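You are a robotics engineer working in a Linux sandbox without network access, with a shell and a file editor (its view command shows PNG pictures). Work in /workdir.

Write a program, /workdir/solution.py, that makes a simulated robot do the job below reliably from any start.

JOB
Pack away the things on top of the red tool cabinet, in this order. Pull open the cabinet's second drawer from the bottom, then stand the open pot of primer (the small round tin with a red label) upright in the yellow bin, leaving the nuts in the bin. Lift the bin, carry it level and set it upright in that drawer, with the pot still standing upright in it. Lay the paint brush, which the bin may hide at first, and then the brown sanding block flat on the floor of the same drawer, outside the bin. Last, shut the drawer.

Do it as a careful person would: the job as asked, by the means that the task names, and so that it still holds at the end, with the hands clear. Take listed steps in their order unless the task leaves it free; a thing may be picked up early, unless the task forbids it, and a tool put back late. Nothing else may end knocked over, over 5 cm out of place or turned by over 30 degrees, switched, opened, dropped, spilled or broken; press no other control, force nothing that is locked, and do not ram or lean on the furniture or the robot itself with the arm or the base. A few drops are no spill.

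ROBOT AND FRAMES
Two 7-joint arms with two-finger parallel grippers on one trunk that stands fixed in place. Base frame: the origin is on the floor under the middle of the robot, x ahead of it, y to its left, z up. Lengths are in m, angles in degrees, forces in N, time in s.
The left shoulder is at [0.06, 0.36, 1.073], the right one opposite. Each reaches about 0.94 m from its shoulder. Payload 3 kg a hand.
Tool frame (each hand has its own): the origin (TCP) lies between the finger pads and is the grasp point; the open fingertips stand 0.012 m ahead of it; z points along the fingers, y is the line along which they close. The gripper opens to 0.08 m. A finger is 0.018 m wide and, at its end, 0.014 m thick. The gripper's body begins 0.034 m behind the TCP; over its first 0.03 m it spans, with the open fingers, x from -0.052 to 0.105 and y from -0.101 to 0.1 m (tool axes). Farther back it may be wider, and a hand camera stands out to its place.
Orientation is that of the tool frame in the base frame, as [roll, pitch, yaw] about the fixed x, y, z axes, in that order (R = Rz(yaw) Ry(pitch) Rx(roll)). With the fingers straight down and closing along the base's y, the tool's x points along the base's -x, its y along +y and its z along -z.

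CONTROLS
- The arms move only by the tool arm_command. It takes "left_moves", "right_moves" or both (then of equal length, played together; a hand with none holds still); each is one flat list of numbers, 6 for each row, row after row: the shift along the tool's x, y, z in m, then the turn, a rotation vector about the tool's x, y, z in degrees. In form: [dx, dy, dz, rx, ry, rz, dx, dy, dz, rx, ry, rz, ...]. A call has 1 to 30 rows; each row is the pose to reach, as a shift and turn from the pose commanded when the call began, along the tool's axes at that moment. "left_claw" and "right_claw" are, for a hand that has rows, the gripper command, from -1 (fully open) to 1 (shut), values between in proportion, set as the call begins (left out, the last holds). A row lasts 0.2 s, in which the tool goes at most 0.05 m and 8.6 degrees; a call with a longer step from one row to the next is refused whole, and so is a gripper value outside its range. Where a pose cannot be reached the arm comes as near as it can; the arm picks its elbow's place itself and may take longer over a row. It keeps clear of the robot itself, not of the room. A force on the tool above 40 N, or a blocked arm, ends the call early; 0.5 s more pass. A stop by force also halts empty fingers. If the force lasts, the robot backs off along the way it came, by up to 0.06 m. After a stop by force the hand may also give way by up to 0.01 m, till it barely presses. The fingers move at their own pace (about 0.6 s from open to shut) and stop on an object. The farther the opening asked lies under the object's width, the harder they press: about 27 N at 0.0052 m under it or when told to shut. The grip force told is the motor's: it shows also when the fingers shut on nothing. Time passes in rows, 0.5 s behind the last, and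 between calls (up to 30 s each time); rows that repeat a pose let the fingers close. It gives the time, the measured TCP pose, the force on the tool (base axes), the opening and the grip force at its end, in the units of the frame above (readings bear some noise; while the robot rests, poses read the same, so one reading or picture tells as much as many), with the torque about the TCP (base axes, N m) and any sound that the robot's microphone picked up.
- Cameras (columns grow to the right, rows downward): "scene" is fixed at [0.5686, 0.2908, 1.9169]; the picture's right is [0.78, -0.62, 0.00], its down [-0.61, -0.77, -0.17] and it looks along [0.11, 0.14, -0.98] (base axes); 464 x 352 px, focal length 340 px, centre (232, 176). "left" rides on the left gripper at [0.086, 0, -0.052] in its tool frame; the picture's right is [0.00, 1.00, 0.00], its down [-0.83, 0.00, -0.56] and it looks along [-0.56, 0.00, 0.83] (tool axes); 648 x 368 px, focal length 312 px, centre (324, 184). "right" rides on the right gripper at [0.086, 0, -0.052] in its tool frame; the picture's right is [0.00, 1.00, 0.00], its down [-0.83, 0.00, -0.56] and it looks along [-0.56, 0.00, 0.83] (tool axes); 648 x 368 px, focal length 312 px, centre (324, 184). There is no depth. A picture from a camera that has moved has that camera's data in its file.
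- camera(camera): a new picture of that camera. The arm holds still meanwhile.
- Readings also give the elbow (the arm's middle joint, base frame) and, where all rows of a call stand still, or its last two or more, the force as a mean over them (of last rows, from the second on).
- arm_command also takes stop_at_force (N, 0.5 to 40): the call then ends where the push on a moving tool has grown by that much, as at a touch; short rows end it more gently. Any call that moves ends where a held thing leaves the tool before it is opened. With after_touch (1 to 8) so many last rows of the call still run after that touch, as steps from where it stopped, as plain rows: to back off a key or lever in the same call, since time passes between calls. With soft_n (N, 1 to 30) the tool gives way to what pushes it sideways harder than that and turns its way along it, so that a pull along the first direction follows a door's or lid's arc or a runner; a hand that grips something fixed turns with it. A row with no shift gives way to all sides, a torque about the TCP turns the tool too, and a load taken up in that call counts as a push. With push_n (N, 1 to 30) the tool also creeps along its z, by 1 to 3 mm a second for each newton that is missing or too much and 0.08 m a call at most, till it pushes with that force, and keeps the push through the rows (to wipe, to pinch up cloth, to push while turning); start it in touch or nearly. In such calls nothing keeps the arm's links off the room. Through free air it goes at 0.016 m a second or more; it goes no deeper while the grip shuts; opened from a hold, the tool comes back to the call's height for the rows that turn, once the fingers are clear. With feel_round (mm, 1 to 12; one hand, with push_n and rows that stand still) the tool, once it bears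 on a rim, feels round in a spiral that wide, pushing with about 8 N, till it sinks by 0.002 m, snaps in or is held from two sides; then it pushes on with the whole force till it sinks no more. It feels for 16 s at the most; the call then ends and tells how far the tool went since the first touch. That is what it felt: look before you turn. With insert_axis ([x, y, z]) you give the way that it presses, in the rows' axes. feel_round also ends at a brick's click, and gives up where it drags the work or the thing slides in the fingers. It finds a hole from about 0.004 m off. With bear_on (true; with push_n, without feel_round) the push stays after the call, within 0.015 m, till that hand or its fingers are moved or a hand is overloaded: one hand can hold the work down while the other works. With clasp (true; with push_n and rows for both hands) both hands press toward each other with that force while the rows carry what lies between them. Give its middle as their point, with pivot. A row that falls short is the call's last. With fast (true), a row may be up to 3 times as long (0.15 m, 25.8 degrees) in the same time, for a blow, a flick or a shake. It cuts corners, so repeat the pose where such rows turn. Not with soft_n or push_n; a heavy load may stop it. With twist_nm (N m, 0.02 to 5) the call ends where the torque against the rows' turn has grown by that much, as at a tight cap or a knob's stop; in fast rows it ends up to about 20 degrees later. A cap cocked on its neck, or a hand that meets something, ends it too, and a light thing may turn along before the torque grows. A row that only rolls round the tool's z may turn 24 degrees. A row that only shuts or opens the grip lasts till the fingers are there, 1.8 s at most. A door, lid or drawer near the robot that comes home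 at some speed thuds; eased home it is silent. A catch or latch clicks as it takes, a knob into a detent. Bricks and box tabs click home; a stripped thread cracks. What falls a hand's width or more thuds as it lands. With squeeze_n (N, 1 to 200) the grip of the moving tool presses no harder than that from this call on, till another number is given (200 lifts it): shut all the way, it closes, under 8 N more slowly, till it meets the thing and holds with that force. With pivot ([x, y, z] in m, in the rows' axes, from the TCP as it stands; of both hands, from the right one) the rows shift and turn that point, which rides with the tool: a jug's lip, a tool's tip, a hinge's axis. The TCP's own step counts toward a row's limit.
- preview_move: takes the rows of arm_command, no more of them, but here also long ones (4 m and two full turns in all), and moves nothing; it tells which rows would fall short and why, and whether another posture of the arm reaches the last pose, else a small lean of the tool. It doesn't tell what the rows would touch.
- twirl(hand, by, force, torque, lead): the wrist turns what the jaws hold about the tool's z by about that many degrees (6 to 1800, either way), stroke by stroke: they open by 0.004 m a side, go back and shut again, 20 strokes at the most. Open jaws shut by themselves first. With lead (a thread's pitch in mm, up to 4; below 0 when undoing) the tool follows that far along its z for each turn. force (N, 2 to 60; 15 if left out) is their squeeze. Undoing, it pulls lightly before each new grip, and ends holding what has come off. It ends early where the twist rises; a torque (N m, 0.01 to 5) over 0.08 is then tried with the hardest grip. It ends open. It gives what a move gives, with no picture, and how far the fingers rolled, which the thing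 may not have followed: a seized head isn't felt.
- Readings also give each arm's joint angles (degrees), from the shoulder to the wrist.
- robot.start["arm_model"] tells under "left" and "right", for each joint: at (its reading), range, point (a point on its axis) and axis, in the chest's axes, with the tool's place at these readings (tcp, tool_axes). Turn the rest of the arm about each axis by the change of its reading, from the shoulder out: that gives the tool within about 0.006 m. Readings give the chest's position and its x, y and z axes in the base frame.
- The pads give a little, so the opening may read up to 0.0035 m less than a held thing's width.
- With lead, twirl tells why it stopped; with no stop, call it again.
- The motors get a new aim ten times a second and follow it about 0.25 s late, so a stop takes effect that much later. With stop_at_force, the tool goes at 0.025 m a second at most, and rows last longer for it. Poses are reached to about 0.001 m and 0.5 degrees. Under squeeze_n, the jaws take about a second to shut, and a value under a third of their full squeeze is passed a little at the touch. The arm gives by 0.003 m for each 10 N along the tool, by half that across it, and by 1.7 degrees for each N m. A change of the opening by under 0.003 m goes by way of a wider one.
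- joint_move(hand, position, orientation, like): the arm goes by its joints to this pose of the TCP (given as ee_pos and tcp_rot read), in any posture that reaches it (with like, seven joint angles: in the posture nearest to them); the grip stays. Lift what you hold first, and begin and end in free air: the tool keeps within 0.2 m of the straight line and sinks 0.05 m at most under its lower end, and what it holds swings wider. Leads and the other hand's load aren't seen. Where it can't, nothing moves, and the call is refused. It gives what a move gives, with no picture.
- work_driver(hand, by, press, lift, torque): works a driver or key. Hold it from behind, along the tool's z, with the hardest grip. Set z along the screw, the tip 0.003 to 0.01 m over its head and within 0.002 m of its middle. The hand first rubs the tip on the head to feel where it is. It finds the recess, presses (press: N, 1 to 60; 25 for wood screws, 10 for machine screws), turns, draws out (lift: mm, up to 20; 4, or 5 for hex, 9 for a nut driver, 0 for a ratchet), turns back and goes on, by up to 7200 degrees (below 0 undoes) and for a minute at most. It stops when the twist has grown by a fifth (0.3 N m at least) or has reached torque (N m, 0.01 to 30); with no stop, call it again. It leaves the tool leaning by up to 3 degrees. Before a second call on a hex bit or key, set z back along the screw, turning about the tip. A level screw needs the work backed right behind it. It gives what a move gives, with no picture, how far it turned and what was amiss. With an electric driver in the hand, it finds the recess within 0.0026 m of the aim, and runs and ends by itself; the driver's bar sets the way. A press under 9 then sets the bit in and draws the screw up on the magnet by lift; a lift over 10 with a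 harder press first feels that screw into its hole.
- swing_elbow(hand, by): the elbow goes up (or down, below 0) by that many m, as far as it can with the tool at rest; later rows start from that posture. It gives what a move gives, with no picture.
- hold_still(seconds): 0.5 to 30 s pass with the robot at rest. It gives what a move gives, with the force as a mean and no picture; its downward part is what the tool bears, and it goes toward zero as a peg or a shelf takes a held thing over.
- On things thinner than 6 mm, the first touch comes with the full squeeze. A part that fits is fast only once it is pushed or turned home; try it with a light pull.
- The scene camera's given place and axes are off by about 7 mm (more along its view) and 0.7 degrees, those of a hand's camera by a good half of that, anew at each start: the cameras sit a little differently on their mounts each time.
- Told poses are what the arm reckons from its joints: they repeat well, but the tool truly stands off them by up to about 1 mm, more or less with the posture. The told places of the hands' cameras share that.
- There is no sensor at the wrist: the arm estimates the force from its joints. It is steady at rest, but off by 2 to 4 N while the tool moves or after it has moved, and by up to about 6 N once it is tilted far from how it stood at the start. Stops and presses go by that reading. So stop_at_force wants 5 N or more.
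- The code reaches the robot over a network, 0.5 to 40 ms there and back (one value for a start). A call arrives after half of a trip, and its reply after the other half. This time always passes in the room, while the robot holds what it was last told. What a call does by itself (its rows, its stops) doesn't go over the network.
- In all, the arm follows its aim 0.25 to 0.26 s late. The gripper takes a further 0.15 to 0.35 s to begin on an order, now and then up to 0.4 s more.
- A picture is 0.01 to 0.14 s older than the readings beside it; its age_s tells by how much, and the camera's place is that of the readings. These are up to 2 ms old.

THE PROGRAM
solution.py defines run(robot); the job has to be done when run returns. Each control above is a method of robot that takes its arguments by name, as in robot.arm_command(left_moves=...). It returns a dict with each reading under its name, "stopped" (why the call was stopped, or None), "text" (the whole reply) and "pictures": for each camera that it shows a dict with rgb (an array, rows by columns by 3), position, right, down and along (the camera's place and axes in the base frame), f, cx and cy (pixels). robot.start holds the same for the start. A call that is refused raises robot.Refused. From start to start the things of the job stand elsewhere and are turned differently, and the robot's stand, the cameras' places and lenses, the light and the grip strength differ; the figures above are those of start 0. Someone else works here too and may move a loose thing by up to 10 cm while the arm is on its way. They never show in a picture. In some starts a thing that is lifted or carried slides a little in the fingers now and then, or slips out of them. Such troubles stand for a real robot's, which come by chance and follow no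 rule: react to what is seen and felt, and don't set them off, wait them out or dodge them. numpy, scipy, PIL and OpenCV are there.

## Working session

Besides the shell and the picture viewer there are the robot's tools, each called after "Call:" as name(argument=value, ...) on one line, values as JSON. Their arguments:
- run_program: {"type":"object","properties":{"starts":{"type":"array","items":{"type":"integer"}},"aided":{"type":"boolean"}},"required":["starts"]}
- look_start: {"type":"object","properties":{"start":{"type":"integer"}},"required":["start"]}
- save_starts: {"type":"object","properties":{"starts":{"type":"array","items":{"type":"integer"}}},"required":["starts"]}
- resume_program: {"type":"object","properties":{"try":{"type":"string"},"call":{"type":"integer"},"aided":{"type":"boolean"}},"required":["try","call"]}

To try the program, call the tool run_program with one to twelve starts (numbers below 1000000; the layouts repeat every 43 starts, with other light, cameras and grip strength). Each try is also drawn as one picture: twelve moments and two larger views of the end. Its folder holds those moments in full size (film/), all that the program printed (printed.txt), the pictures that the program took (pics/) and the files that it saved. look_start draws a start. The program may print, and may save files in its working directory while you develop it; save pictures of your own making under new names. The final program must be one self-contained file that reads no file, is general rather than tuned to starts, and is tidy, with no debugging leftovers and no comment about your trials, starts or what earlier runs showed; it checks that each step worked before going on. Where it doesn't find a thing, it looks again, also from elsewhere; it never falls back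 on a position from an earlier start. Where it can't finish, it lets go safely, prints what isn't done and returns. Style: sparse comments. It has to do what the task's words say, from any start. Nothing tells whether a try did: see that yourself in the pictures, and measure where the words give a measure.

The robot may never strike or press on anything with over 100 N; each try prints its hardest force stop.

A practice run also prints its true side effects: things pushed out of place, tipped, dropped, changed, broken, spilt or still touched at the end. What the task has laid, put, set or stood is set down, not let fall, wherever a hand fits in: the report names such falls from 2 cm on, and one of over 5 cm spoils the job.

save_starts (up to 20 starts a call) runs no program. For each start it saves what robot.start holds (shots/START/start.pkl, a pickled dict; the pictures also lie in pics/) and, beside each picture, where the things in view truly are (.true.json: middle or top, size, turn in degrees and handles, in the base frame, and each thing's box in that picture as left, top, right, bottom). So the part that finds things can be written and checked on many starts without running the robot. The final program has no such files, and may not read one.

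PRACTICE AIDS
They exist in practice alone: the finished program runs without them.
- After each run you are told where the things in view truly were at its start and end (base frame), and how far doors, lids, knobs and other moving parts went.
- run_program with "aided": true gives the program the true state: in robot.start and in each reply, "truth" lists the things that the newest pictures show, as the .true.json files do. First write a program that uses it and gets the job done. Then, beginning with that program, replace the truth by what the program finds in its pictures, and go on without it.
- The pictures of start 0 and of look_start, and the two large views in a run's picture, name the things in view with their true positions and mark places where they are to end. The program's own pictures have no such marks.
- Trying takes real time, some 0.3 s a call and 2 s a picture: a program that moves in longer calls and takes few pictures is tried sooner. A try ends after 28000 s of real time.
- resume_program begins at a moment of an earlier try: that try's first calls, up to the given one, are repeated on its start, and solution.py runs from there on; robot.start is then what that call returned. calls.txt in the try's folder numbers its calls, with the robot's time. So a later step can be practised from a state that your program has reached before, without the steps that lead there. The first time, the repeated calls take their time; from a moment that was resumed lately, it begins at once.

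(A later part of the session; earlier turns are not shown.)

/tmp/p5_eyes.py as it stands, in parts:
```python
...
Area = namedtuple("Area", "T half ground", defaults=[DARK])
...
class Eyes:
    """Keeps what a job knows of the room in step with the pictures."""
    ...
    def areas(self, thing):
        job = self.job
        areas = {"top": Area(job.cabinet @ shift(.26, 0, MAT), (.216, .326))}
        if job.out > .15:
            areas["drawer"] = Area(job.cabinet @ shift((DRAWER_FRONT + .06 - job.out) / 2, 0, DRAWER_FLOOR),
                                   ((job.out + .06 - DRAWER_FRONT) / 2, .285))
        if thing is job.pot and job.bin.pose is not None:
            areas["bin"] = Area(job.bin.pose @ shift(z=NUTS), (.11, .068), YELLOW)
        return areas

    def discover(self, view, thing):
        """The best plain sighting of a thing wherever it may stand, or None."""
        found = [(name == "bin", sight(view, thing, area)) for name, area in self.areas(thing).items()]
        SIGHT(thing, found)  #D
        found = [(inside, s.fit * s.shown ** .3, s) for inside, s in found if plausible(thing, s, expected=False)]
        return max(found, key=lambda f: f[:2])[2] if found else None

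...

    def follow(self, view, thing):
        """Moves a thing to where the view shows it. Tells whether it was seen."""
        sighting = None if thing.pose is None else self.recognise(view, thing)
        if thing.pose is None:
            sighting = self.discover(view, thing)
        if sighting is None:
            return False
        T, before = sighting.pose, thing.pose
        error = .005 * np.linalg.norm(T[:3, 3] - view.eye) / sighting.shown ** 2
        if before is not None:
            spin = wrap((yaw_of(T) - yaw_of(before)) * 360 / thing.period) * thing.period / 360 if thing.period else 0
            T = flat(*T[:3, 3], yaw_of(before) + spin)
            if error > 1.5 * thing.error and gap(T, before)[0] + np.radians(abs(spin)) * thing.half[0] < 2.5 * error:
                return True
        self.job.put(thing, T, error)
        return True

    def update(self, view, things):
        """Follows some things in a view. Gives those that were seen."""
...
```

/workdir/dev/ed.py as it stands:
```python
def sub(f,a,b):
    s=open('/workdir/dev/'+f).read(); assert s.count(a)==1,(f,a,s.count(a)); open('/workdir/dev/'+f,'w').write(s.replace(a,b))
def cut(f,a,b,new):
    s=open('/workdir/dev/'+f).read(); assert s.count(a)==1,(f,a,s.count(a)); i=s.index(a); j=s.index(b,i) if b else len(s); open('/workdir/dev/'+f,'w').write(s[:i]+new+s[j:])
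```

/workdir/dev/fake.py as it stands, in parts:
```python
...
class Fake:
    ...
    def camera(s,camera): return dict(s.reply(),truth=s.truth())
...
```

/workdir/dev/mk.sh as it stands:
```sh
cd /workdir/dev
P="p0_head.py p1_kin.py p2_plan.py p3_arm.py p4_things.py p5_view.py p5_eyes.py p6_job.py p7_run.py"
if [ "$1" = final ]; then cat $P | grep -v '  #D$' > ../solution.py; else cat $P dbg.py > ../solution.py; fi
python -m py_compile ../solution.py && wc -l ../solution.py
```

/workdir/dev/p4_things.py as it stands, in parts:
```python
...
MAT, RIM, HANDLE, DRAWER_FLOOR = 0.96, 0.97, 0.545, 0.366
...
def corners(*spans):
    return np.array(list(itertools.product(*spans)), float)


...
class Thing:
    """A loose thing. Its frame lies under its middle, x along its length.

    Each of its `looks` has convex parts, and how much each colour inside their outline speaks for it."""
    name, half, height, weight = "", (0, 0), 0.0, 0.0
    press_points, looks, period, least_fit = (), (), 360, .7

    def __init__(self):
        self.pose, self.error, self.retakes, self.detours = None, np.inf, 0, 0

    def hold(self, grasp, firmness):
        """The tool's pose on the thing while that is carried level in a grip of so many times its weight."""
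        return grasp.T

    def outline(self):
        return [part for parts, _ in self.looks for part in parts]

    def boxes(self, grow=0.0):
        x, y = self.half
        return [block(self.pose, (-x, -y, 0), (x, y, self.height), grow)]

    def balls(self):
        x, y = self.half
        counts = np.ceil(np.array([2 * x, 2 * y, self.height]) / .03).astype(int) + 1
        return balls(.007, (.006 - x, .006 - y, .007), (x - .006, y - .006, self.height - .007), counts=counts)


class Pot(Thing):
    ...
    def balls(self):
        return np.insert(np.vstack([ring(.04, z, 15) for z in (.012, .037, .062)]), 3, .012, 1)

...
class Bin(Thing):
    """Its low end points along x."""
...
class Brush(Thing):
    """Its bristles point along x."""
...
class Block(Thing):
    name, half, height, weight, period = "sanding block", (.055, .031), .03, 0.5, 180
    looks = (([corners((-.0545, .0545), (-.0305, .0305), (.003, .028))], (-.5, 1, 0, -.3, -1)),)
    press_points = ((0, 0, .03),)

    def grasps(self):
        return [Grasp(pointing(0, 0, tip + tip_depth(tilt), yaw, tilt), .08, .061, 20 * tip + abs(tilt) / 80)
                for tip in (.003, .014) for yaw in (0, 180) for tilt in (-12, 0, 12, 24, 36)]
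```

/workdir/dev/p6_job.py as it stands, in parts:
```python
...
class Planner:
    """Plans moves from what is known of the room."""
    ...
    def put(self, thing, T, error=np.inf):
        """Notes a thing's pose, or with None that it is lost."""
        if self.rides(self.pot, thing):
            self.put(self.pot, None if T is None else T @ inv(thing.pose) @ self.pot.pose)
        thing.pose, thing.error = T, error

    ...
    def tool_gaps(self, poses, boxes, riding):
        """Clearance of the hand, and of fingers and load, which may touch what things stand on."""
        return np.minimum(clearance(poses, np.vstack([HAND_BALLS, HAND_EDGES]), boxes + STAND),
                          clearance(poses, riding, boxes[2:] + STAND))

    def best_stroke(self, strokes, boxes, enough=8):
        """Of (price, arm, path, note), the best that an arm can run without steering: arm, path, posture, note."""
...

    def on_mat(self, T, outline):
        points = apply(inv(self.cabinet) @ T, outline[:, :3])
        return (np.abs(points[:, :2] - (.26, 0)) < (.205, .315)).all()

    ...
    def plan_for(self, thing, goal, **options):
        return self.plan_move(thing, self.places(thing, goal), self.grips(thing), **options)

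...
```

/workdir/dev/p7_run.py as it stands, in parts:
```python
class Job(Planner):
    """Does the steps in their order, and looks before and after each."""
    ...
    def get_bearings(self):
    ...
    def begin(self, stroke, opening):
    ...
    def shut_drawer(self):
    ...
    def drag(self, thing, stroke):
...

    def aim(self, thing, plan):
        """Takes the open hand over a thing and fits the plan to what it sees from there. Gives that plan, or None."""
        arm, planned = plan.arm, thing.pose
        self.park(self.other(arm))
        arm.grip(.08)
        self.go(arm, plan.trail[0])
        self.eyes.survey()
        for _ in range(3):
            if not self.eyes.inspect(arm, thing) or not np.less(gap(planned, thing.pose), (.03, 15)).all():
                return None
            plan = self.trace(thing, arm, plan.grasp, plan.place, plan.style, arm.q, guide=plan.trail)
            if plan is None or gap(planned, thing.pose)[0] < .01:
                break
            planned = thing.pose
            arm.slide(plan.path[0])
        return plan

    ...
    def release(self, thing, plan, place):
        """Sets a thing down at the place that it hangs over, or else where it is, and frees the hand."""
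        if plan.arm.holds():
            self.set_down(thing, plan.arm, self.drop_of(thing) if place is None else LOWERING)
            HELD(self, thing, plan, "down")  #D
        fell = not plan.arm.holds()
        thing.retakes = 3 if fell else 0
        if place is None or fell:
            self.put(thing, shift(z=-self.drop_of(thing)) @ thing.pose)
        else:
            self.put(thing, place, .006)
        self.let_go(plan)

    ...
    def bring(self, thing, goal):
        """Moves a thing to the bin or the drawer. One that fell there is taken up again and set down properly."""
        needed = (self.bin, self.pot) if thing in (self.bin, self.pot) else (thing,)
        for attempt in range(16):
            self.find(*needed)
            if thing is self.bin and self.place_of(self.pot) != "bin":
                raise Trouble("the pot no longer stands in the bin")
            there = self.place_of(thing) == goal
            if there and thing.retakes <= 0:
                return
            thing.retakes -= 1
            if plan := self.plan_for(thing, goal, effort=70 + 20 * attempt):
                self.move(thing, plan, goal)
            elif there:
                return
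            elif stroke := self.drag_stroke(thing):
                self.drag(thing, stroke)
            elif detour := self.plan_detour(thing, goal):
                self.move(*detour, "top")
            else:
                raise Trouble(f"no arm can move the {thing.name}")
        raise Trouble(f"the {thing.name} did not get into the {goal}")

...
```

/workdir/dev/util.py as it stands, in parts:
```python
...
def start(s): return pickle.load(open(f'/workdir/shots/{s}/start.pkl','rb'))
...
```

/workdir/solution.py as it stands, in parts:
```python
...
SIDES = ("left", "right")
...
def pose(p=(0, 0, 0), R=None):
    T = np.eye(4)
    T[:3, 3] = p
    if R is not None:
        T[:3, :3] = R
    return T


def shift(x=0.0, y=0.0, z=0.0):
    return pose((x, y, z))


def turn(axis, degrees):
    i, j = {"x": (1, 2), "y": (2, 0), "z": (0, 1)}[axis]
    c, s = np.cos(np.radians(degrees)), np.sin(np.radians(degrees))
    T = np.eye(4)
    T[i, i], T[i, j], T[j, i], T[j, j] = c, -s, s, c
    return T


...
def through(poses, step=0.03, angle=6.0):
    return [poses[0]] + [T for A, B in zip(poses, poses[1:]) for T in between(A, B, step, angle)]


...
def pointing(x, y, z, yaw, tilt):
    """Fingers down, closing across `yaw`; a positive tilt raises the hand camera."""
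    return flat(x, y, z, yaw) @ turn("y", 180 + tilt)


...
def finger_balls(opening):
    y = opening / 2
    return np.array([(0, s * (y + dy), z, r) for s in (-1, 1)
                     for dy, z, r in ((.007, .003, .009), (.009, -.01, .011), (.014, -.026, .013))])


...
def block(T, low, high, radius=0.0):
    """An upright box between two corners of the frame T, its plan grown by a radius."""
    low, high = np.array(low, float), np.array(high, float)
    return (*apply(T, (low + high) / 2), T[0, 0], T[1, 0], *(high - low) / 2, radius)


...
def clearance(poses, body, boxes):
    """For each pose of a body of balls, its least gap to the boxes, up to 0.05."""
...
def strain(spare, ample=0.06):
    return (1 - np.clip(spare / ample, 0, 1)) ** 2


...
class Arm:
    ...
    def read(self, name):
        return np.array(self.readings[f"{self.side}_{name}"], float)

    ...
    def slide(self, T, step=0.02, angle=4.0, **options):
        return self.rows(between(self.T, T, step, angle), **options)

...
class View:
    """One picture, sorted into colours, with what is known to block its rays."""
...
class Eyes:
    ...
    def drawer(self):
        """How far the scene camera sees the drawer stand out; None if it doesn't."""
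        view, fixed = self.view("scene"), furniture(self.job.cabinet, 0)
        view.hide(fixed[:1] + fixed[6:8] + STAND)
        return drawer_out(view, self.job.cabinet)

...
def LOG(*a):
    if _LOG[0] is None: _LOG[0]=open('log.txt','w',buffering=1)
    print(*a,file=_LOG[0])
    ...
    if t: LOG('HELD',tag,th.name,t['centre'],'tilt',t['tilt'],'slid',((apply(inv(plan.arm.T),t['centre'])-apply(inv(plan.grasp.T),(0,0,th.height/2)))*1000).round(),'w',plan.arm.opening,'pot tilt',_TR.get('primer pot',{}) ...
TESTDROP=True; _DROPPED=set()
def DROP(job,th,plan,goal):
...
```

View /tmp/m.png

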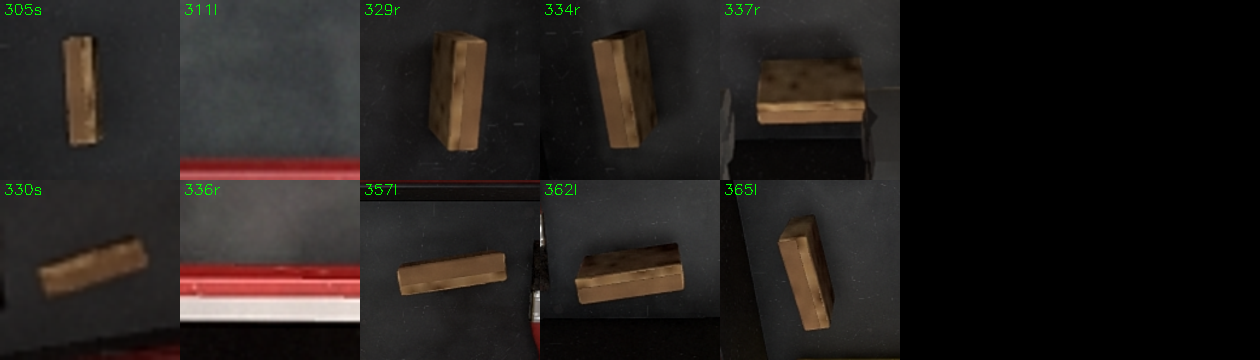

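```bash
cd /workdir/dev && python - <<'EOF'
from ed import *
sub('p4_things.py','press_points, looks, period, least_fit = (), (), 360, .7','press_points, looks, period, least_fit, on_edge = (), (), 360, .7, False')
sub('p4_things.py','''    name, half, height, weight, period = "sanding block", (.055, .031), .03, 0.5, 180
    looks = (([corners((-.0545, .0545), (-.0305, .0305), (.003, .028))], (-.5, 1, 0, -.3, -1)),)
    press_points = ((0, 0, .03),)
''','''    """It lies flat, but a fall may leave it standing on a long edge."""
    name, weight, period = "sanding block", 0.5, 180
    press_points = ((0, 0, .03),)

    def __init__(self, on_edge=False):
        super().__init__()
        self.set_stance(on_edge)

    def set_stance(self, on_edge):
        y, z = (.015, .062) if on_edge else (.031, .03)
        self.on_edge, self.half, self.height = on_edge, (.055, y), z
        whole, top = ([corners((-.0545, .0545), (.0005 - y, y - .0005), (low, z - .002))] for low in (.003, z - .004))
        tan = (-.5, 1, 0, -.3, -1)
        self.looks = ((top, tan), (whole, (0, 1, 0, 0, 0))) if on_edge else ((whole, tan),)
''')
sub('p5_eyes.py','''    def follow(self, view, thing):
        """Moves a thing to where the view shows it. Tells whether it was seen."""
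''','''    def judge_stance(self, view, thing):
        """Notes whether the block lies flat or stands on its edge, if the view shows that."""
        sightings = [self.discover(view, Block(on_edge)) for on_edge in (False, True)]
        lying, standing = (s.fit if s else 0 for s in sightings)
        on_edge = standing > lying + .03
        if any(sightings) and on_edge != thing.on_edge:
            thing.set_stance(on_edge)
            self.job.put(thing, None)

    def follow(self, view, thing):
        """Moves a thing to where the view shows it. Tells whether it was seen."""
        if thing is self.job.block and thing.retakes > 0:
            self.judge_stance(view, thing)
''')
sub('p6_job.py','''    def on_mat(self, T, outline):''','''    def topple_stroke(self, thing):
        """The fingertips push over a block that stands on its edge, to the side where it has room."""
        strokes, boxes = [], self.boxes(without=thing)
        for side, yaw, tilt in itertools.product((0, 180), range(0, 360, 30), (-12, 0, 15)):
            T = thing.pose @ turn("z", side)
            room = clearance([T @ shift(y=.046)], Block().balls(), boxes[2:])[0]
            keys = [T @ pointing(0, y, z, yaw, tilt) for y, z in ((-.048, .12), (-.048, .055), (.012, .055))]
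            spare = self.tool_gaps(keys, boxes, finger_balls(0)).min()
            if room > 0 and spare > .004:
                price = strain(room, .06) + strain(spare, .03) + abs(tilt) / 80
                strokes += [(price, arm, through(keys), keys) for arm in self.arms]
        return self.best_stroke(strokes, boxes, 5)

    def on_mat(self, T, outline):''')
sub('p7_run.py','''    def aim(self, thing, plan):''','''    def topple(self, thing):
        arm, (above, beside, beyond) = self.begin(self.topple_stroke(thing), 0)
        LOG("TOPPLE")  #D
        if not arm.slide(beside, stop_at_force=8):
            arm.slide(beyond, stop_at_force=8)
        arm.slide(shift(z=above[2, 3] - arm.T[2, 3]) @ arm.T)
        thing.set_stance(False)
        self.put(thing, None)

    def aim(self, thing, plan):''')
sub('p7_run.py','thing.retakes = 3 if fell else 0','thing.retakes = 4 if fell else 0')
sub('p7_run.py','''            if plan := self.plan_for(thing, goal, effort=70 + 20 * attempt):
''','''            if thing.on_edge:
                self.topple(thing)
            elif plan := self.plan_for(thing, goal, effort=70 + 20 * attempt):
''')
EOF
cd .. && bash dev/mk.sh final && cp solution.py /tmp/v10.py && cat > /tmp/t3.py <<'EOF'
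import sys,pickle,glob,numpy as np,types
sys.path.insert(0,'/tmp')
from v10 import *
from multiprocessing import Pool
def one(f):
    d=pickle.load(open(f,'rb')); t=d['truth'].get('sanding block')
    if not t or d['cab'] is None or d['corr'] is None or 'sanding block' not in d['seen'] or d['out']<.3: return
    if abs(t['foot_top_z'][0]-.366)>.004 and abs(t['foot_top_z'][0]-.96)>.004: return
    job=Planner([], [Pot(),Bin(),Brush(),Block()]); job.cabinet=d['cab']; job.out=d['out']
    for th in job.things: th.pose,th.error=d['belief'][th.name]
    e=Eyes.__new__(Eyes); e.job=job
    v=View(d['pic'],d['corr']); job.block.retakes=4
    seen=e.update(v,[job.block])
    s=[e.discover(v,Block(o)) for o in (False,True)]
    err=None if job.block not in seen else round(1000*np.linalg.norm(job.block.pose[:2,3]-t['centre'][:2]))
    return f[14:],t['tilt'],job.block.on_edge,err,[None if x is None else (round(float(x.fit),2),round(float(x.shown),2)) for x in s]
fs=sorted(glob.glob('/workdir/runs/050_start*/d*.pkl'))
with Pool(6) as p: R=[r for r in p.map(one,fs) if r]
print(len(R), 'upside down', sum(r[1]>135 for r in R))
for r in R:
    if 45<r[1]<135 or r[2]: print(r)
EOF
nproc; time python /tmp/t3.py
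```

```text
1980 ../solution.py
2
302 upside down 0
('050_start240/d127_left.pkl', 0, np.True_, 39, [None, (0.87, 0.56)])
('050_start240/d305_scene.pkl', 90, np.True_, 9, [None, (0.89, 0.62)])
('050_start240/d311_left.pkl', 90, np.True_, 613, [None, (0.89, 0.72)])
('050_start240/d314_left.pkl', 90, False, None, [None, None])
('050_start240/d318_left.pkl', 90, np.True_, 618, [None, (0.84, 0.83)])
('050_start240/d329_right.pkl', 90, np.True_, 5, [None, (0.95, 0.84)])
('050_start240/d334_right.pkl', 90, np.True_, 2, [None, (0.89, 0.81)])
('050_start240/d337_right.pkl', 90, np.True_, 1, [None, (0.93, 0.83)])
('050_start242/d330_scene.pkl', 90, False, None, [None, None])
('050_start242/d336_right.pkl', 90, np.True_, 574, [None, (0.9, 0.74)])
('050_start242/d339_right.pkl', 90, False, None, [None, None])
('050_start242/d344_right.pkl', 90, np.True_, 476, [None, (0.89, 0.75)])
('050_start242/d357_left.pkl', 90, np.True_, 2, [None, (0.92, 0.83)])
('050_start242/d362_left.pkl', 90, np.True_, 3, [None, (0.93, 0.83)])
('050_start242/d365_left.pkl', 90, np.True_, 3, [None, (0.94, 0.84)])
('050_start243/d194_left.pkl', 0, np.True_, 109, [None, (0.93, 0.48)])
('050_start244/d083_right.pkl', 0, np.True_, 607, [None, (0.99, 0.47)])
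('050_start245/d268_scene.pkl', 0, np.True_, 499, [None, (0.86, 0.62)])
real	4m4.577s
user	7m17.954s
sys	0m32.141s
```

```bash
cd /workdir/dev && python - <<'EOF'
from ed import *
sub('p5_eyes.py','''        areas = {"top": Area(job.cabinet @ shift(.26, 0, MAT), (.216, .326))}
''','''        areas = {} if thing.on_edge else {"top": Area(job.cabinet @ shift(.26, 0, MAT), (.216, .326))}
''')
sub('p4_things.py','but a fall may leave it','but a fall into the drawer may leave it')
EOF
cd .. && bash dev/mk.sh final && cp solution.py /tmp/v10.py && sed -i 's/Pool(6)/Pool(2)/' /tmp/t3.py && python /tmp/t3.py
```

```text
1980 ../solution.py
302 upside down 0
('050_start240/d305_scene.pkl', 90, np.True_, 9, [None, (0.89, 0.62)])
('050_start240/d311_left.pkl', 90, False, None, [None, None])
('050_start240/d314_left.pkl', 90, False, None, [None, None])
('050_start240/d318_left.pkl', 90, False, None, [None, None])
('050_start240/d329_right.pkl', 90, np.True_, 5, [None, (0.95, 0.84)])
('050_start240/d334_right.pkl', 90, np.True_, 2, [None, (0.89, 0.81)])
('050_start240/d337_right.pkl', 90, np.True_, 1, [None, (0.93, 0.83)])
('050_start242/d330_scene.pkl', 90, False, None, [None, None])
('050_start242/d336_right.pkl', 90, False, None, [None, None])
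('050_start242/d339_right.pkl', 90, False, None, [None, None])
('050_start242/d344_right.pkl', 90, False, None, [None, None])
('050_start242/d357_left.pkl', 90, np.True_, 2, [None, (0.92, 0.83)])
('050_start242/d362_left.pkl', 90, np.True_, 3, [None, (0.93, 0.83)])
('050_start242/d365_left.pkl', 90, np.True_, 3, [None, (0.94, 0.84)])
```

```bash
cd /workdir && sed -n 74,87p dev/p7_run.py; sed -n 108,114p dev/p7_run.py; grep -n "strength" dev/p7_run.py; for s in 240 242; do awk '/TESTDROP sanding/{f=1} f' runs/050_start$s/log.txt | grep -m1 -B1 "^SEE" | cut -c1-60; done
bash dev/mk.sh && sed -i 's/^TESTDROP=True/TESTDROP=False/' solution.py && cat >> solution.py <<'EOF'
def run(robot):
    job=Job(robot); job.out=.36; job.strength=25
    job.get_bearings(); job.out=job.eyes.drawer()+.008; job.block.retakes=4; job.put(job.block,None)
    job.bring(job.block,'drawer'); job.shut_drawer(); print('done')
EOF
```

```text
    def get_bearings(self):
        self.eyes.find_cabinet()
        self.choose_parking()
        self.park()
        if not any(self.eyes.find_cabinet() for _ in range(2)) or not any(
                map(self.eyes.measure_cabinet, self.looks_at(apply(self.cabinet, (.25, 0, MAT)), .47, 4))):
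            raise Trouble("the tool cabinet was not found")
        self.park()
        self.eyes.align_scene()
        self.eyes.survey()
        for thing in self.things:
            if thing.pose is None:
                self.search(thing)

    def check_drawer(self):
        self.park()
        seen = self.eyes.drawer()
        OUT(self, seen)  #D
        if seen is not None and abs(seen + .006 - self.out) > .025:
            self.set_out(seen + .006)

99:        self.strength = max(self.strength, float(arm.read("finger_force")))
  #304 534.8 l joint dq 0.4 p[0.237, 0.312, 1.2] F[2.1, -0.9
SEE #305 s pot+ n0.74/0.44/0.14 20mm 0d WRONG | bin+ n0.81/0
  #329 576.5 r joint dq 0.2 p[0.243, -0.36, 1.199] F[1.3, -2
SEE #330 s pot+ n0.81/0.41/0.17 5mm 0d | bin+ n0.78/0.63 4mm
2067 ../solution.py
```

Call:
resume_program(try="050_start240", call=304, aided=true)

```text
start 240: the program crashed; ended at 536 s after 1 calls; force stops 0; side effects: sander was dropped, not set down; brush was dropped, not set down; paint brush was let fall 20 cm into its place; sanding block was let fall 20 cm into its place; picture: runs/051_start240/film.png
truly, at the start (base frame, m): fifth tool cabinet drawer middle [0.665, 0.2, 0.433], slid to 0.0 (shut 0.0, open 0.375); primer pot middle [0.879, -0.07, 0.997], turned -145.0 degrees; nut bin top [0.66, 0.2, 0.964], turned -180.0 degrees; nut bin middle [0.66, 0.2, 1.022], turned -180.0 degrees; paint brush middle [0.939, 0.197, 0.968], turned 97.0 degrees; sanding block middle [0.823, 0.383, 0.975], turned 36.0 degrees; nut middle [0.653, 0.131, 0.968], turned 16.0 degrees; nut middle [0.626, 0.167, 0.968], turned 54.0 degrees; nut middle [0.666, 0.164, 0.968], turned 42.0 degrees; nut middle [0.692, 0.172, 0.968],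 turned 26.0 degrees; nut middle [0.657, 0.208, 0.968], turned 42.0 degrees; nut middle [0.617, 0.262, 0.968], turned 30.0 degrees; nut middle [0.699, 0.22, 0.968], turned 14.0 degrees; nut middle [0.66, 0.252, 0.968], turned 1.0 degrees; nut middle [0.707, 0.249, 0.968], turned 51.0 degrees; top tool cabinet drawer middle [0.671, 0.2, 0.872], slid to 0.0 (shut 0.0, open 0.375)
truly, at the end (base frame, m): fifth tool cabinet drawer middle [0.311, 0.2, 0.433], slid to 0.354 (shut 0.0, open 0.375); primer pot middle [0.351, 0.015, 0.415], turned -122.0 degrees; nut bin top [0.355, 0.014, 0.37], turned -90.0 degrees; nut bin middle [0.355, 0.014, 0.429], turned -90.0 degrees; fifth tool cabinet drawer inside top [0.407, 0.2, 0.366], turned -90.0 degrees; paint brush middle [0.347, 0.22, 0.374], turned 0.0 degrees; sanding block middle [0.355, 0.378, 0.397], turned 2.0 degrees; press ram middle [0.52, -0.52, 1.146], slid to 0.0 (shut 0.0, open 0.045); press die middle [0.52, -0.52, 1.018], slid to -0.0 (shut 0.0, open 0.007)
truly, parts that move: fifth tool cabinet drawer slides from 0 (shut) to 375 (open) mm: 0 at the start, 0 to 354 on the way, 354 at the end; top tool cabinet drawer slides from 0 (shut) to 375 (open) mm: 0 at the start, 0 to 0 on the way, 0 at the end; right steel cupboard door turns from 0 (shut) to 105 (open) degrees: 0 at the start, 0 to 0 on the way, 0 at the end; fourth tool cabinet drawer slides from 0 (shut) to 375 (open) mm: 0 at the start, 0 to 0 on the way, 0 at the end; third tool cabinet drawer slides from 0 (shut) to 375 (open) mm: 0 at the start, 0 to 0 on the way, 0 at the end; bottom tool cabinet drawer slides from 0 (shut) to 375 (open) mm: 0 at the start, 0 to 0 on the way, 0 at the end; second tool cabinet drawer slides from 0 (shut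) to 375 (open) mm: 0 at the start, 0 to 0 on the way, 0 at the end; press ram slides from 0 (shut) to 45 (open) mm: 0 at the start, 0 to 0 on the way, 0 at the end
Traceback (most recent call last):
  File "solution.py", line 2069, in run
    job=Job(robot); job.out=.36; job.strength=25
  File "solution.py", line 1596, in __init__
    super().__init__([Arm(robot, side, readings) for side in SIDES], [Pot(), Bin(), Brush(), Block()])
                      ~~~^^^^^^^^^^^^^^^^^^^^^^^
  File "solution.py", line 469, in __init__
    self.mount = inv(self.T) @ camera_pose(robot.start["pictures"][side])
                                           ~~~~~~~~~~~~~~~~~~~~~~~^^^^^^
KeyError: 'left'
```

Call:
resume_program(try="050_start242", call=329, aided=true)

```text
start 242: the program crashed; ended at 578 s after 1 calls; force stops 0; side effects: brush was dropped, not set down; sander was dropped, not set down; paint brush was let fall 21 cm into its place; sanding block was let fall 20 cm into its place; picture: runs/052_start242/film.png
truly, at the start (base frame, m): fifth tool cabinet drawer middle [0.715, -0.25, 0.433], slid to 0.0 (shut 0.0, open 0.375); primer pot middle [0.724, -0.488, 0.997], turned -169.0 degrees; nut bin top [0.733, -0.283, 0.964], turned 68.0 degrees; nut bin middle [0.733, -0.283, 1.022], turned 68.0 degrees; paint brush middle [0.97, -0.253, 0.968], turned 107.0 degrees; sanding block middle [0.703, 0.019, 0.975], turned 138.0 degrees; nut middle [0.736, -0.326, 0.968], turned -98.0 degrees; nut middle [0.76, -0.344, 0.968], turned -61.0 degrees
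truly, at the end (base frame, m): fifth tool cabinet drawer middle [0.35, -0.25, 0.433], slid to 0.3646 (shut 0.0, open 0.375); primer pot middle [0.404, -0.441, 0.415], turned -121.0 degrees; nut bin top [0.398, -0.445, 0.37], turned 90.0 degrees; nut bin middle [0.398, -0.445, 0.429], turned 90.0 degrees; fifth tool cabinet drawer inside top [0.447, -0.25, 0.366], turned -90.0 degrees; paint brush middle [0.397, -0.101, 0.374], turned -180.0 degrees; sanding block middle [0.322, -0.224, 0.397], turned 99.0 degrees
truly, parts that move: fifth tool cabinet drawer slides from 0 (shut) to 375 (open) mm: 0 at the start, 0 to 364.6 on the way, 364.6 at the end; top tool cabinet drawer slides from 0 (shut) to 375 (open) mm: 0 at the start, 0 to 0 on the way, 0 at the end; second tool cabinet drawer slides from 0 (shut) to 375 (open) mm: 0 at the start, 0 to 0 on the way, 0 at the end; third tool cabinet drawer slides from 0 (shut) to 375 (open) mm: 0 at the start, 0 to 0 on the way, 0 at the end; fourth tool cabinet drawer slides from 0 (shut) to 375 (open) mm: 0 at the start, 0 to 0 on the way, 0 at the end; bottom tool cabinet drawer slides from 0 (shut) to 375 (open) mm: 0 at the start, 0 to 0 on the way, 0 at the end
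Traceback (most recent call last):
  File "solution.py", line 2069, in run
    job=Job(robot); job.out=.36; job.strength=25
  File "solution.py", line 1596, in __init__
    super().__init__([Arm(robot, side, readings) for side in SIDES], [Pot(), Bin(), Brush(), Block()])
                      ~~~^^^^^^^^^^^^^^^^^^^^^^^
  File "solution.py", line 469, in __init__
    self.mount = inv(self.T) @ camera_pose(robot.start["pictures"][side])
                                           ~~~~~~~~~~~~~~~~~~~~~~~^^^^^^
KeyError: 'left'
```

```bash
cd /workdir && sed -n 462,471p solution.py && python - <<'EOF'
s=open('/workdir/solution.py').read()
s=s.replace("    job=Job(robot); job.out=.36;","    robot.start['pictures']={c:robot.camera(camera=c)['pictures'][c] for c in SIDES}; robot.start.setdefault('truth',[1])\n    job=Job(robot); job.out=.36;")
open('/workdir/solution.py','w').write(s)
EOF
```

```text
class Arm:
    """One arm of the real robot. `readings` is shared and always holds the newest reply."""

    def __init__(self, robot, side, readings):
        self.robot, self.side, self.readings = robot, side, readings
        self.kin = Kinematics(side, robot.start)
        self.parked = None
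        self.mount = inv(self.T) @ camera_pose(robot.start["pictures"][side])

    def read(self, name):
```

Call:
resume_program(try="050_start240", call=304, aided=true)

```text
start 240: the program crashed; ended at 536 s after 6 calls; force stops 0; side effects: sander was dropped, not set down; brush was dropped, not set down; paint brush was let fall 20 cm into its place; sanding block was let fall 20 cm into its place; picture: runs/053_start240/film.png
truly, at the start (base frame, m): fifth tool cabinet drawer middle [0.665, 0.2, 0.433], slid to 0.0 (shut 0.0, open 0.375); primer pot middle [0.879, -0.07, 0.997], turned -145.0 degrees; nut bin top [0.66, 0.2, 0.964], turned -180.0 degrees; nut bin middle [0.66, 0.2, 1.022], turned -180.0 degrees; paint brush middle [0.939, 0.197, 0.968], turned 97.0 degrees; sanding block middle [0.823, 0.383, 0.975], turned 36.0 degrees; nut middle [0.653, 0.131, 0.968], turned 16.0 degrees; nut middle [0.626, 0.167, 0.968], turned 54.0 degrees; nut middle [0.666, 0.164, 0.968], turned 42.0 degrees; nut middle [0.692, 0.172, 0.968], turned 26.0 degrees; nut middle [0.657, 0.208, 0.968], turned 42.0 degrees; nut middle [0.617, 0.262, 0.968], turned 30.0 degrees; nut middle [0.699, 0.22, 0.968], turned 14.0 degrees; nut middle [0.66, 0.252, 0.968], turned 1.0 degrees; nut middle [0.707, 0.249, 0.968], turned 51.0 degrees; top tool cabinet drawer middle [0.671, 0.2, 0.872], slid to 0.0 (shut 0.0, open 0.375)
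truly, at the end (base frame, m): fifth tool cabinet drawer middle [0.311, 0.2, 0.433], slid to 0.354 (shut 0.0, open 0.375); primer pot middle [0.351, 0.015, 0.415], turned -122.0 degrees; nut bin top [0.355, 0.014, 0.37], turned -90.0 degrees; nut bin middle [0.355, 0.014, 0.429], turned -90.0 degrees; fifth tool cabinet drawer inside top [0.407, 0.2, 0.366], turned -90.0 degrees; paint brush middle [0.347, 0.22, 0.374], turned 0.0 degrees; sanding block middle [0.355, 0.378, 0.397], turned 2.0 degrees; press ram middle [0.52, -0.52, 1.146], slid to 0.0 (shut 0.0, open 0.045); press die middle [0.52, -0.52, 1.018], slid to -0.0 (shut 0.0, open 0.007)
truly, parts that move: fifth tool cabinet drawer slides from 0 (shut) to 375 (open) mm: 0 at the start, 0 to 354 on the way, 354 at the end; top tool cabinet drawer slides from 0 (shut) to 375 (open) mm: 0 at the start, 0 to 0 on the way, 0 at the end; press ram slides from 0 (shut) to 45 (open) mm: 0 at the start, 0 to 0 on the way, 0 at the end; press die slides from 0 (shut) to 7 (open) mm: -0 at the start, -0 to -0 on the way, -0 at the end
Traceback (most recent call last):
  File "solution.py", line 2071, in run
    job.get_bearings(); job.out=job.eyes.drawer()+.008; job.block.retakes=4; job.put(job.block,None)
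    ~~~~~~~~~~~~~~~~^^
  File "solution.py", line 1664, in get_bearings
    self.choose_parking()
    ~~~~~~~~~~~~~~~~~~~^^
  File "solution.py", line 1613, in choose_parking
    eye = self.robot.start["pictures"]["scene"]["position"]
          ~~~~~~~~~~~~~~~~~~~~~~~~~~~~^^^^^^^^^
KeyError: 'scene'
```

```bash
cd /workdir && sed -i "s/for c in SIDES}; robot.start.setdefault/for c in (*SIDES,'scene')}; robot.start.setdefault/" solution.py && tail -5 solution.py | cut -c1-170
```

```text
def run(robot):
    robot.start['pictures']={c:robot.camera(camera=c)['pictures'][c] for c in (*SIDES,'scene')}; robot.start.setdefault('truth',[1])
    job=Job(robot); job.out=.36; job.strength=25
    job.get_bearings(); job.out=job.eyes.drawer()+.008; job.block.retakes=4; job.put(job.block,None)
    job.bring(job.block,'drawer'); job.shut_drawer(); print('done')
```

Call:
resume_program(try="050_start240", call=304, aided=true)

```text
start 240: the program crashed; ended at 651 s after 87 calls; force stops 0; side effects: sander was dropped, not set down; brush was dropped, not set down; paint brush was let fall 20 cm into its place; sanding block was let fall 20 cm into its place; picture: runs/054_start240/film.png
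truly, at the start (base frame, m): fifth tool cabinet drawer middle [0.665, 0.2, 0.433], slid to 0.0 (shut 0.0, open 0.375); primer pot middle [0.879, -0.07, 0.997], turned -145.0 degrees; nut bin top [0.66, 0.2, 0.964], turned -180.0 degrees; nut bin middle [0.66, 0.2, 1.022], turned -180.0 degrees; paint brush middle [0.939, 0.197, 0.968], turned 97.0 degrees; sanding block middle [0.823, 0.383, 0.975], turned 36.0 degrees; nut middle [0.653, 0.131, 0.968], turned 16.0 degrees; nut middle [0.626, 0.167, 0.968], turned 54.0 degrees; nut middle [0.666, 0.164, 0.968], turned 42.0 degrees; nut middle [0.692, 0.172, 0.968], turned 26.0 degrees; nut middle [0.657, 0.208, 0.968], turned 42.0 degrees; nut middle [0.617, 0.262, 0.968], turned 30.0 degrees; nut middle [0.699, 0.22, 0.968], turned 14.0 degrees; nut middle [0.66, 0.252, 0.968], turned 1.0 degrees; nut middle [0.707, 0.249, 0.968], turned 51.0 degrees; top tool cabinet drawer middle [0.671, 0.2, 0.872], slid to 0.0 (shut 0.0, open 0.375)
truly, at the end (base frame, m): fifth tool cabinet drawer middle [0.311, 0.2, 0.433], slid to 0.354 (shut 0.0, open 0.375); primer pot middle [0.351, 0.015, 0.415], turned -122.0 degrees; nut bin top [0.355, 0.014, 0.37], turned -90.0 degrees; nut bin middle [0.355, 0.014, 0.429], turned -90.0 degrees; fifth tool cabinet drawer inside top [0.407, 0.2, 0.366], turned -90.0 degrees; paint brush middle [0.347, 0.22, 0.374], turned 0.0 degrees; sanding block middle [0.353, 0.423, 0.397], turned 3.0 degrees; press ram middle [0.52, -0.52, 1.146], slid to 0.0 (shut 0.0, open 0.045); press die middle [0.52, -0.52, 1.018], slid to -0.0 (shut 0.0, open 0.007)
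truly, parts that move: fifth tool cabinet drawer slides from 0 (shut) to 375 (open) mm: 0 at the start, 0 to 354 on the way, 354 at the end; top tool cabinet drawer slides from 0 (shut) to 375 (open) mm: 0 at the start, 0 to 0 on the way, 0 at the end; press ram slides from 0 (shut) to 45 (open) mm: 0 at the start, 0 to 0 on the way, 0 at the end; press die slides from 0 (shut) to 7 (open) mm: -0 at the start, -0 to -0 on the way, -0 at the end; second tool cabinet drawer slides from 0 (shut) to 375 (open) mm: 0 at the start, 0 to 0 on the way, 0 at the end; third tool cabinet drawer slides from 0 (shut) to 375 (open) mm: 0 at the start, 0 to 0 on the way, 0 at the end; fourth tool cabinet drawer slides from 0 (shut) to 375 (open) mm: 0 at the start, 0 to 0 on the way, 0 at the end; right steel cupboard door turns from 0 (shut) to 105 (open) degrees: 0 at the start, 0 to 0 on the way, 0 at the end
Traceback (most recent call last):
  File "solution.py", line 2072, in run
    job.bring(job.block,'drawer'); job.shut_drawer(); print('done')
    ~~~~~~~~~^^^^^^^^^^^^^^^^^^^^
  File "solution.py", line 1954, in bring
    self.topple(thing)
    ~~~~~~~~~~~^^^^^^^
  File "solution.py", line 1781, in topple
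    arm, (above, beside, beyond) = self.begin(self.topple_stroke(thing), 0)
                                   ~~~~~~~~~~^^^^^^^^^^^^^^^^^^^^^^^^^^^^^^
  File "solution.py", line 1678, in begin
    raise Trouble("no arm can make the stroke")
<run_path>.Trouble: no arm can make the stroke
```

```bash
cd /workdir && grep -A7 TOPPLE runs/054_start240/log.txt | sed -E 's/ T\[[^]]*\]//; s/ q\[[^]]*\]//' | cut -c1-130; grep "^SEE" runs/054_start240/log.txt | sed -E 's/pot.*block/block/' | tail -5; grep -n "def slide" -A22 dev/p3_arm.py; grep -n "def finger_balls" -A8 dev/p*.py; grep -n "^HAND_BALLS" -A8 dev/p*.py | cut -c1-170
```

```text
TOPPLE
  #71 632.3 l arm_c moves=4 stop_at_force=8 p[0.361, 0.338, 0.421] F[1.2, -1.4, 2.3] w0.0 24.1 
  #72 635.2 l arm_c moves=3 stop_at_force=8 p[0.359, 0.397, 0.422] F[1.4, -1.4, -0.1] w0.0 24.2 
  #73 636.5 l arm_c moves=4 p[0.359, 0.397, 0.486] F[1.0, 0.1, 0.5] w0.0 24.5 
  #74 638.2 l joint dq 2.8 p[0.365, 0.433, 0.532] F[2.1, -0.1, -0.1] w0.0 23.4 
  #75 640.1 l joint dq 0.3 p[0.288, 0.583, 0.566] F[1.2, -1.2, 0.9] w0.0 24.3 
  #76 641.2 l joint dq 0.5 p[0.195, 0.688, 0.66] F[0.1, -1.2, -0.5] w0.0 23.5 
  #77 642.4 l joint dq 0.2 p[0.104, 0.72, 0.781] F[1.6, -2.9, 2.7] w0.0 24.2 
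SEE #42 r block-  LOST
SEE #47 r block-  LOST
SEE #50 r block- d0.52/0.07 LOST
SEE #58 s block+ d0.88/0.65 d0.88/0.65 8mm 1d TILT90
SEE #84 s block+ d0.86/0.63 d0.86/0.63 7mm 1d TILT90
68:    def slide(self, T, step=0.02, angle=4.0, **options):
69-        return self.rows(between(self.T, T, step, angle), **options)
70-
71-    def grip(self, opening, **options):
72-        claw = float(np.clip(1 - opening / 0.04, -1, 1))
73-        self.call("arm_command", **{self.side + "_moves": [0.0] * 24, self.side + "_claw": claw}, **options)
74-
75-    def step(self, q, depth=0):
76-        """Moves to a posture near by, in halves if need be; tells why it stopped early, if it did."""
77-        T = self.kin.tool(q)
78-        try:
79-            return self.call("joint_move", hand=self.side, position=T[:3, 3].tolist(), like=q.tolist(),
80-                             orientation=Rotation.from_matrix(T[:3, :3]).as_euler("xyz", degrees=True).tolist())
81-        except self.robot.Refused:
82-            DBG(self, "refused", q, "")  #D
83-            if depth == 2:
84-                return REFUSED
85-            return self.step((self.q + q) / 2, depth + 1) or self.step(q, depth + 1)
86-
87-    def travel(self, way):
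88-        """Runs along a way in joint space, in pieces short enough for the robot to keep to it."""
89-        for a, b in zip(way, way[1:]):
90-            tips = self.kin.frames(np.linspace(a, b, 9))[:, 7, :3, 3]
dev/p1_kin.py:29:def finger_balls(opening):
dev/p1_kin.py-30-    y = opening / 2
dev/p1_kin.py-31-    return np.array([(0, s * (y + dy), z, r) for s in (-1, 1)
dev/p1_kin.py-32-                     for dy, z, r in ((.007, .003, .009), (.009, -.01, .011), (.014, -.026, .013))])
dev/p1_kin.py-33-
dev/p1_kin.py-34-
dev/p1_kin.py-35-class Kinematics:
dev/p1_kin.py-36-    """One arm, for batches of joint angles in degrees. The left arm mirrors the right one."""
dev/p1_kin.py-37-
dev/p1_kin.py:18:HAND_BALLS = np.vstack([
dev/p1_kin.py-19-    balls(.022, (0, -.08, -.056), (0, .08, -.056), counts=(1, 9, 1)),
dev/p1_kin.py-20-    balls(.032, (0, -.072, -.086), (0, .072, -.086), counts=(1, 5, 1)),
dev/p1_kin.py-21-    balls(.013, (-.042, -.009, -.055), (-.042, .009, -.072), counts=(1, 2, 2)),
dev/p1_kin.py-22-    [(.094, 0, -.065, .021), (.066, 0, -.075, .012), (.045, 0, -.084, .012)]])
dev/p1_kin.py-23-HAND_EDGES = np.vstack([
dev/p1_kin.py-24-    balls(.006, (-.014, -.095, -.04), (.014, .095, -.04), counts=(2, 15, 1)),
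dev/p1_kin.py-25-    balls(.004, (-.048, -.014, -.048), (-.048, .014, -.048), counts=(1, 4, 1)),
dev/p1_kin.py-26-    balls(.005, (.085, -.014, -.053), (.1, .014, -.058), counts=(2, 3, 1))])
```

```bash
cd /workdir/dev && python - <<'EOF'
from ed import *
cut('p6_job.py','    def topple_stroke(self, thing):','    def on_mat(','''    def topple_stroke(self, thing):
        """The fingertips tip over a block that stands on its edge. They rise as they push, lest it slide."""
        strokes, boxes = [], self.boxes(without=thing)
        for side, yaw in itertools.product((0, 180), range(0, 360, 15)):
            T = thing.pose @ turn("z", side)
            room = clearance([T @ shift(y=.046)], Block().balls(), boxes[2:])[0]
            keys = [T @ pointing(0, y, z, yaw, 0) for y, z in ((-.048, .12), (-.048, .038), (.02, .072))]
            spare = self.tool_gaps(keys, boxes, finger_balls(0)).min()
            if room > 0 and spare > .004:
                strokes += [(strain(room, .06) + strain(spare, .03), arm, through(keys), keys) for arm in self.arms]
        return self.best_stroke(strokes, boxes, 5)

''')
EOF
cd .. && tail -5 solution.py > /tmp/resume_tail.py && bash dev/mk.sh && sed -i 's/^TESTDROP=True/TESTDROP=False/' solution.py && cat /tmp/resume_tail.py >> solution.py
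```

```text
2066 ../solution.py
```

Call:
resume_program(try="050_start240", call=304, aided=true)

```text
start 240: the program crashed; ended at 660 s after 95 calls; force stops 0; side effects: sander was dropped, not set down; brush was dropped, not set down; paint brush was let fall 20 cm into its place; picture: runs/055_start240/film.png
truly, at the start (base frame, m): fifth tool cabinet drawer middle [0.665, 0.2, 0.433], slid to 0.0 (shut 0.0, open 0.375); primer pot middle [0.879, -0.07, 0.997], turned -145.0 degrees; nut bin top [0.66, 0.2, 0.964], turned -180.0 degrees; nut bin middle [0.66, 0.2, 1.022], turned -180.0 degrees; paint brush middle [0.939, 0.197, 0.968], turned 97.0 degrees; sanding block middle [0.823, 0.383, 0.975], turned 36.0 degrees; nut middle [0.653, 0.131, 0.968], turned 16.0 degrees; nut middle [0.626, 0.167, 0.968], turned 54.0 degrees; nut middle [0.666, 0.164, 0.968], turned 42.0 degrees; nut middle [0.692, 0.172, 0.968], turned 26.0 degrees; nut middle [0.657, 0.208, 0.968], turned 42.0 degrees; nut middle [0.617, 0.262, 0.968], turned 30.0 degrees; nut middle [0.699, 0.22, 0.968], turned 14.0 degrees; nut middle [0.66, 0.252, 0.968], turned 1.0 degrees; nut middle [0.707, 0.249, 0.968], turned 51.0 degrees; top tool cabinet drawer middle [0.671, 0.2, 0.872], slid to 0.0 (shut 0.0, open 0.375)
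truly, at the end (base frame, m): fifth tool cabinet drawer middle [0.311, 0.2, 0.433], slid to 0.354 (shut 0.0, open 0.375); primer pot middle [0.351, 0.015, 0.415], turned -122.0 degrees; nut bin top [0.355, 0.014, 0.37], turned -90.0 degrees; nut bin middle [0.355, 0.014, 0.429], turned -90.0 degrees; fifth tool cabinet drawer inside top [0.407, 0.2, 0.366], turned -90.0 degrees; paint brush middle [0.347, 0.22, 0.374], turned 0.0 degrees; sanding block middle [0.356, 0.431, 0.397], turned 0.0 degrees; press ram middle [0.52, -0.52, 1.146], slid to 0.0 (shut 0.0, open 0.045); press die middle [0.52, -0.52, 1.018], slid to -0.0 (shut 0.0, open 0.007)
truly, parts that move: fifth tool cabinet drawer slides from 0 (shut) to 375 (open) mm: 0 at the start, 0 to 354 on the way, 354 at the end; top tool cabinet drawer slides from 0 (shut) to 375 (open) mm: 0 at the start, 0 to 0 on the way, 0 at the end; press ram slides from 0 (shut) to 45 (open) mm: 0 at the start, 0 to 0 on the way, 0 at the end; press die slides from 0 (shut) to 7 (open) mm: -0 at the start, -0 to -0 on the way, -0 at the end; second tool cabinet drawer slides from 0 (shut) to 375 (open) mm: 0 at the start, 0 to 0 on the way, 0 at the end; third tool cabinet drawer slides from 0 (shut) to 375 (open) mm: 0 at the start, 0 to 0 on the way, 0 at the end; fourth tool cabinet drawer slides from 0 (shut) to 375 (open) mm: 0 at the start, 0 to 0 on the way, 0 at the end; right steel cupboard door turns from 0 (shut) to 105 (open) degrees: 0 at the start, 0 to 0 on the way, 0 at the end
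Traceback (most recent call last):
  File "solution.py", line 2071, in run
    job.bring(job.block,'drawer'); job.shut_drawer(); print('done')
    ~~~~~~~~~^^^^^^^^^^^^^^^^^^^^
  File "solution.py", line 1953, in bring
    self.topple(thing)
    ~~~~~~~~~~~^^^^^^^
  File "solution.py", line 1780, in topple
    arm, (above, beside, beyond) = self.begin(self.topple_stroke(thing), 0)
                                   ~~~~~~~~~~^^^^^^^^^^^^^^^^^^^^^^^^^^^^^^
  File "solution.py", line 1677, in begin
    raise Trouble("no arm can make the stroke")
<run_path>.Trouble: no arm can make the stroke
```

Call:
resume_program(try="050_start242", call=329, aided=true)

```text
start 242: the program crashed; ended at 700 s after 91 calls; force stops 0; side effects: brush was dropped, not set down; sander was dropped, not set down; paint brush was let fall 21 cm into its place; sanding block was let fall 20 cm into its place; picture: runs/056_start242/film.png
truly, at the start (base frame, m): fifth tool cabinet drawer middle [0.715, -0.25, 0.433], slid to 0.0 (shut 0.0, open 0.375); primer pot middle [0.724, -0.488, 0.997], turned -169.0 degrees; nut bin top [0.733, -0.283, 0.964], turned 68.0 degrees; nut bin middle [0.733, -0.283, 1.022], turned 68.0 degrees; paint brush middle [0.97, -0.253, 0.968], turned 107.0 degrees; sanding block middle [0.703, 0.019, 0.975], turned 138.0 degrees; nut middle [0.736, -0.326, 0.968], turned -98.0 degrees; nut middle [0.76, -0.344, 0.968], turned -61.0 degrees
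truly, at the end (base frame, m): fifth tool cabinet drawer middle [0.35, -0.25, 0.433], slid to 0.3646 (shut 0.0, open 0.375); primer pot middle [0.404, -0.441, 0.415], turned -121.0 degrees; nut bin top [0.398, -0.445, 0.37], turned 90.0 degrees; nut bin middle [0.398, -0.445, 0.429], turned 90.0 degrees; fifth tool cabinet drawer inside top [0.447, -0.25, 0.366], turned -90.0 degrees; paint brush middle [0.397, -0.101, 0.374], turned -180.0 degrees; sanding block middle [0.322, -0.224, 0.397], turned 99.0 degrees; third tool cabinet drawer middle [0.721, -0.25, 0.685], slid to 0.0 (shut 0.0, open 0.375); second tool cabinet drawer middle [0.721, -0.25, 0.779], slid to 0.0 (shut 0.0, open 0.375); nut middle [0.326, -0.405, 0.374], turned -49.0 degrees; fourth tool cabinet drawer middle [0.721, -0.25, 0.592], slid to 0.0 (shut 0.0, open 0.375); nut middle [0.328, -0.439, 0.374], turned -74.0 degrees; top tool cabinet drawer middle [0.721, -0.25, 0.872], slid to 0.0 (shut 0.0, open 0.375); nut middle [0.361, -0.45, 0.374], turned -48.0 degrees; nut middle [0.32, -0.492, 0.374], turned -49.0 degrees
truly, parts that move: fifth tool cabinet drawer slides from 0 (shut) to 375 (open) mm: 0 at the start, 0 to 364.6 on the way, 364.6 at the end; top tool cabinet drawer slides from 0 (shut) to 375 (open) mm: 0 at the start, 0 to 0 on the way, 0 at the end; second tool cabinet drawer slides from 0 (shut) to 375 (open) mm: 0 at the start, 0 to 0 on the way, 0 at the end; third tool cabinet drawer slides from 0 (shut) to 375 (open) mm: 0 at the start, 0 to 0 on the way, 0 at the end; fourth tool cabinet drawer slides from 0 (shut) to 375 (open) mm: 0 at the start, 0 to 0 on the way, 0 at the end
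Traceback (most recent call last):
  File "solution.py", line 2071, in run
    job.bring(job.block,'drawer'); job.shut_drawer(); print('done')
    ~~~~~~~~~^^^^^^^^^^^^^^^^^^^^
  File "solution.py", line 1953, in bring
    self.topple(thing)
    ~~~~~~~~~~~^^^^^^^
  File "solution.py", line 1780, in topple
    arm, (above, beside, beyond) = self.begin(self.topple_stroke(thing), 0)
                                   ~~~~~~~~~~^^^^^^^^^^^^^^^^^^^^^^^^^^^^^^
  File "solution.py", line 1677, in begin
    raise Trouble("no arm can make the stroke")
<run_path>.Trouble: no arm can make the stroke
```

```bash
cd /workdir/dev && python - <<'EOF'
from ed import *
sub('p6_job.py','"""The fingertips tip over a block that stands on its edge. They rise as they push, lest it slide."""','"""A fingertip presses on the brink of a block that stands on its edge and draws it over."""')
sub('p6_job.py','''            keys = [T @ pointing(0, y, z, yaw, 0) for y, z in ((-.048, .12), (-.048, .038), (.02, .072))]
''','''            keys = [T @ pointing(0, y, thing.height + z, yaw, 0)
                    for y, z in ((.014, .09), (.014, .024), (.014, .012), (.054, .012))]
''')
cut('p7_run.py','    def topple(self, thing):','    def aim(','')
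sub('p7_run.py','                self.topple(thing)\n','                self.drag(thing, self.topple_stroke(thing))\n')
EOF
cd .. && bash dev/mk.sh && sed -i 's/^TESTDROP=True/TESTDROP=False/' solution.py && cat /tmp/resume_tail.py >> solution.py
```

```text
2058 ../solution.py
```

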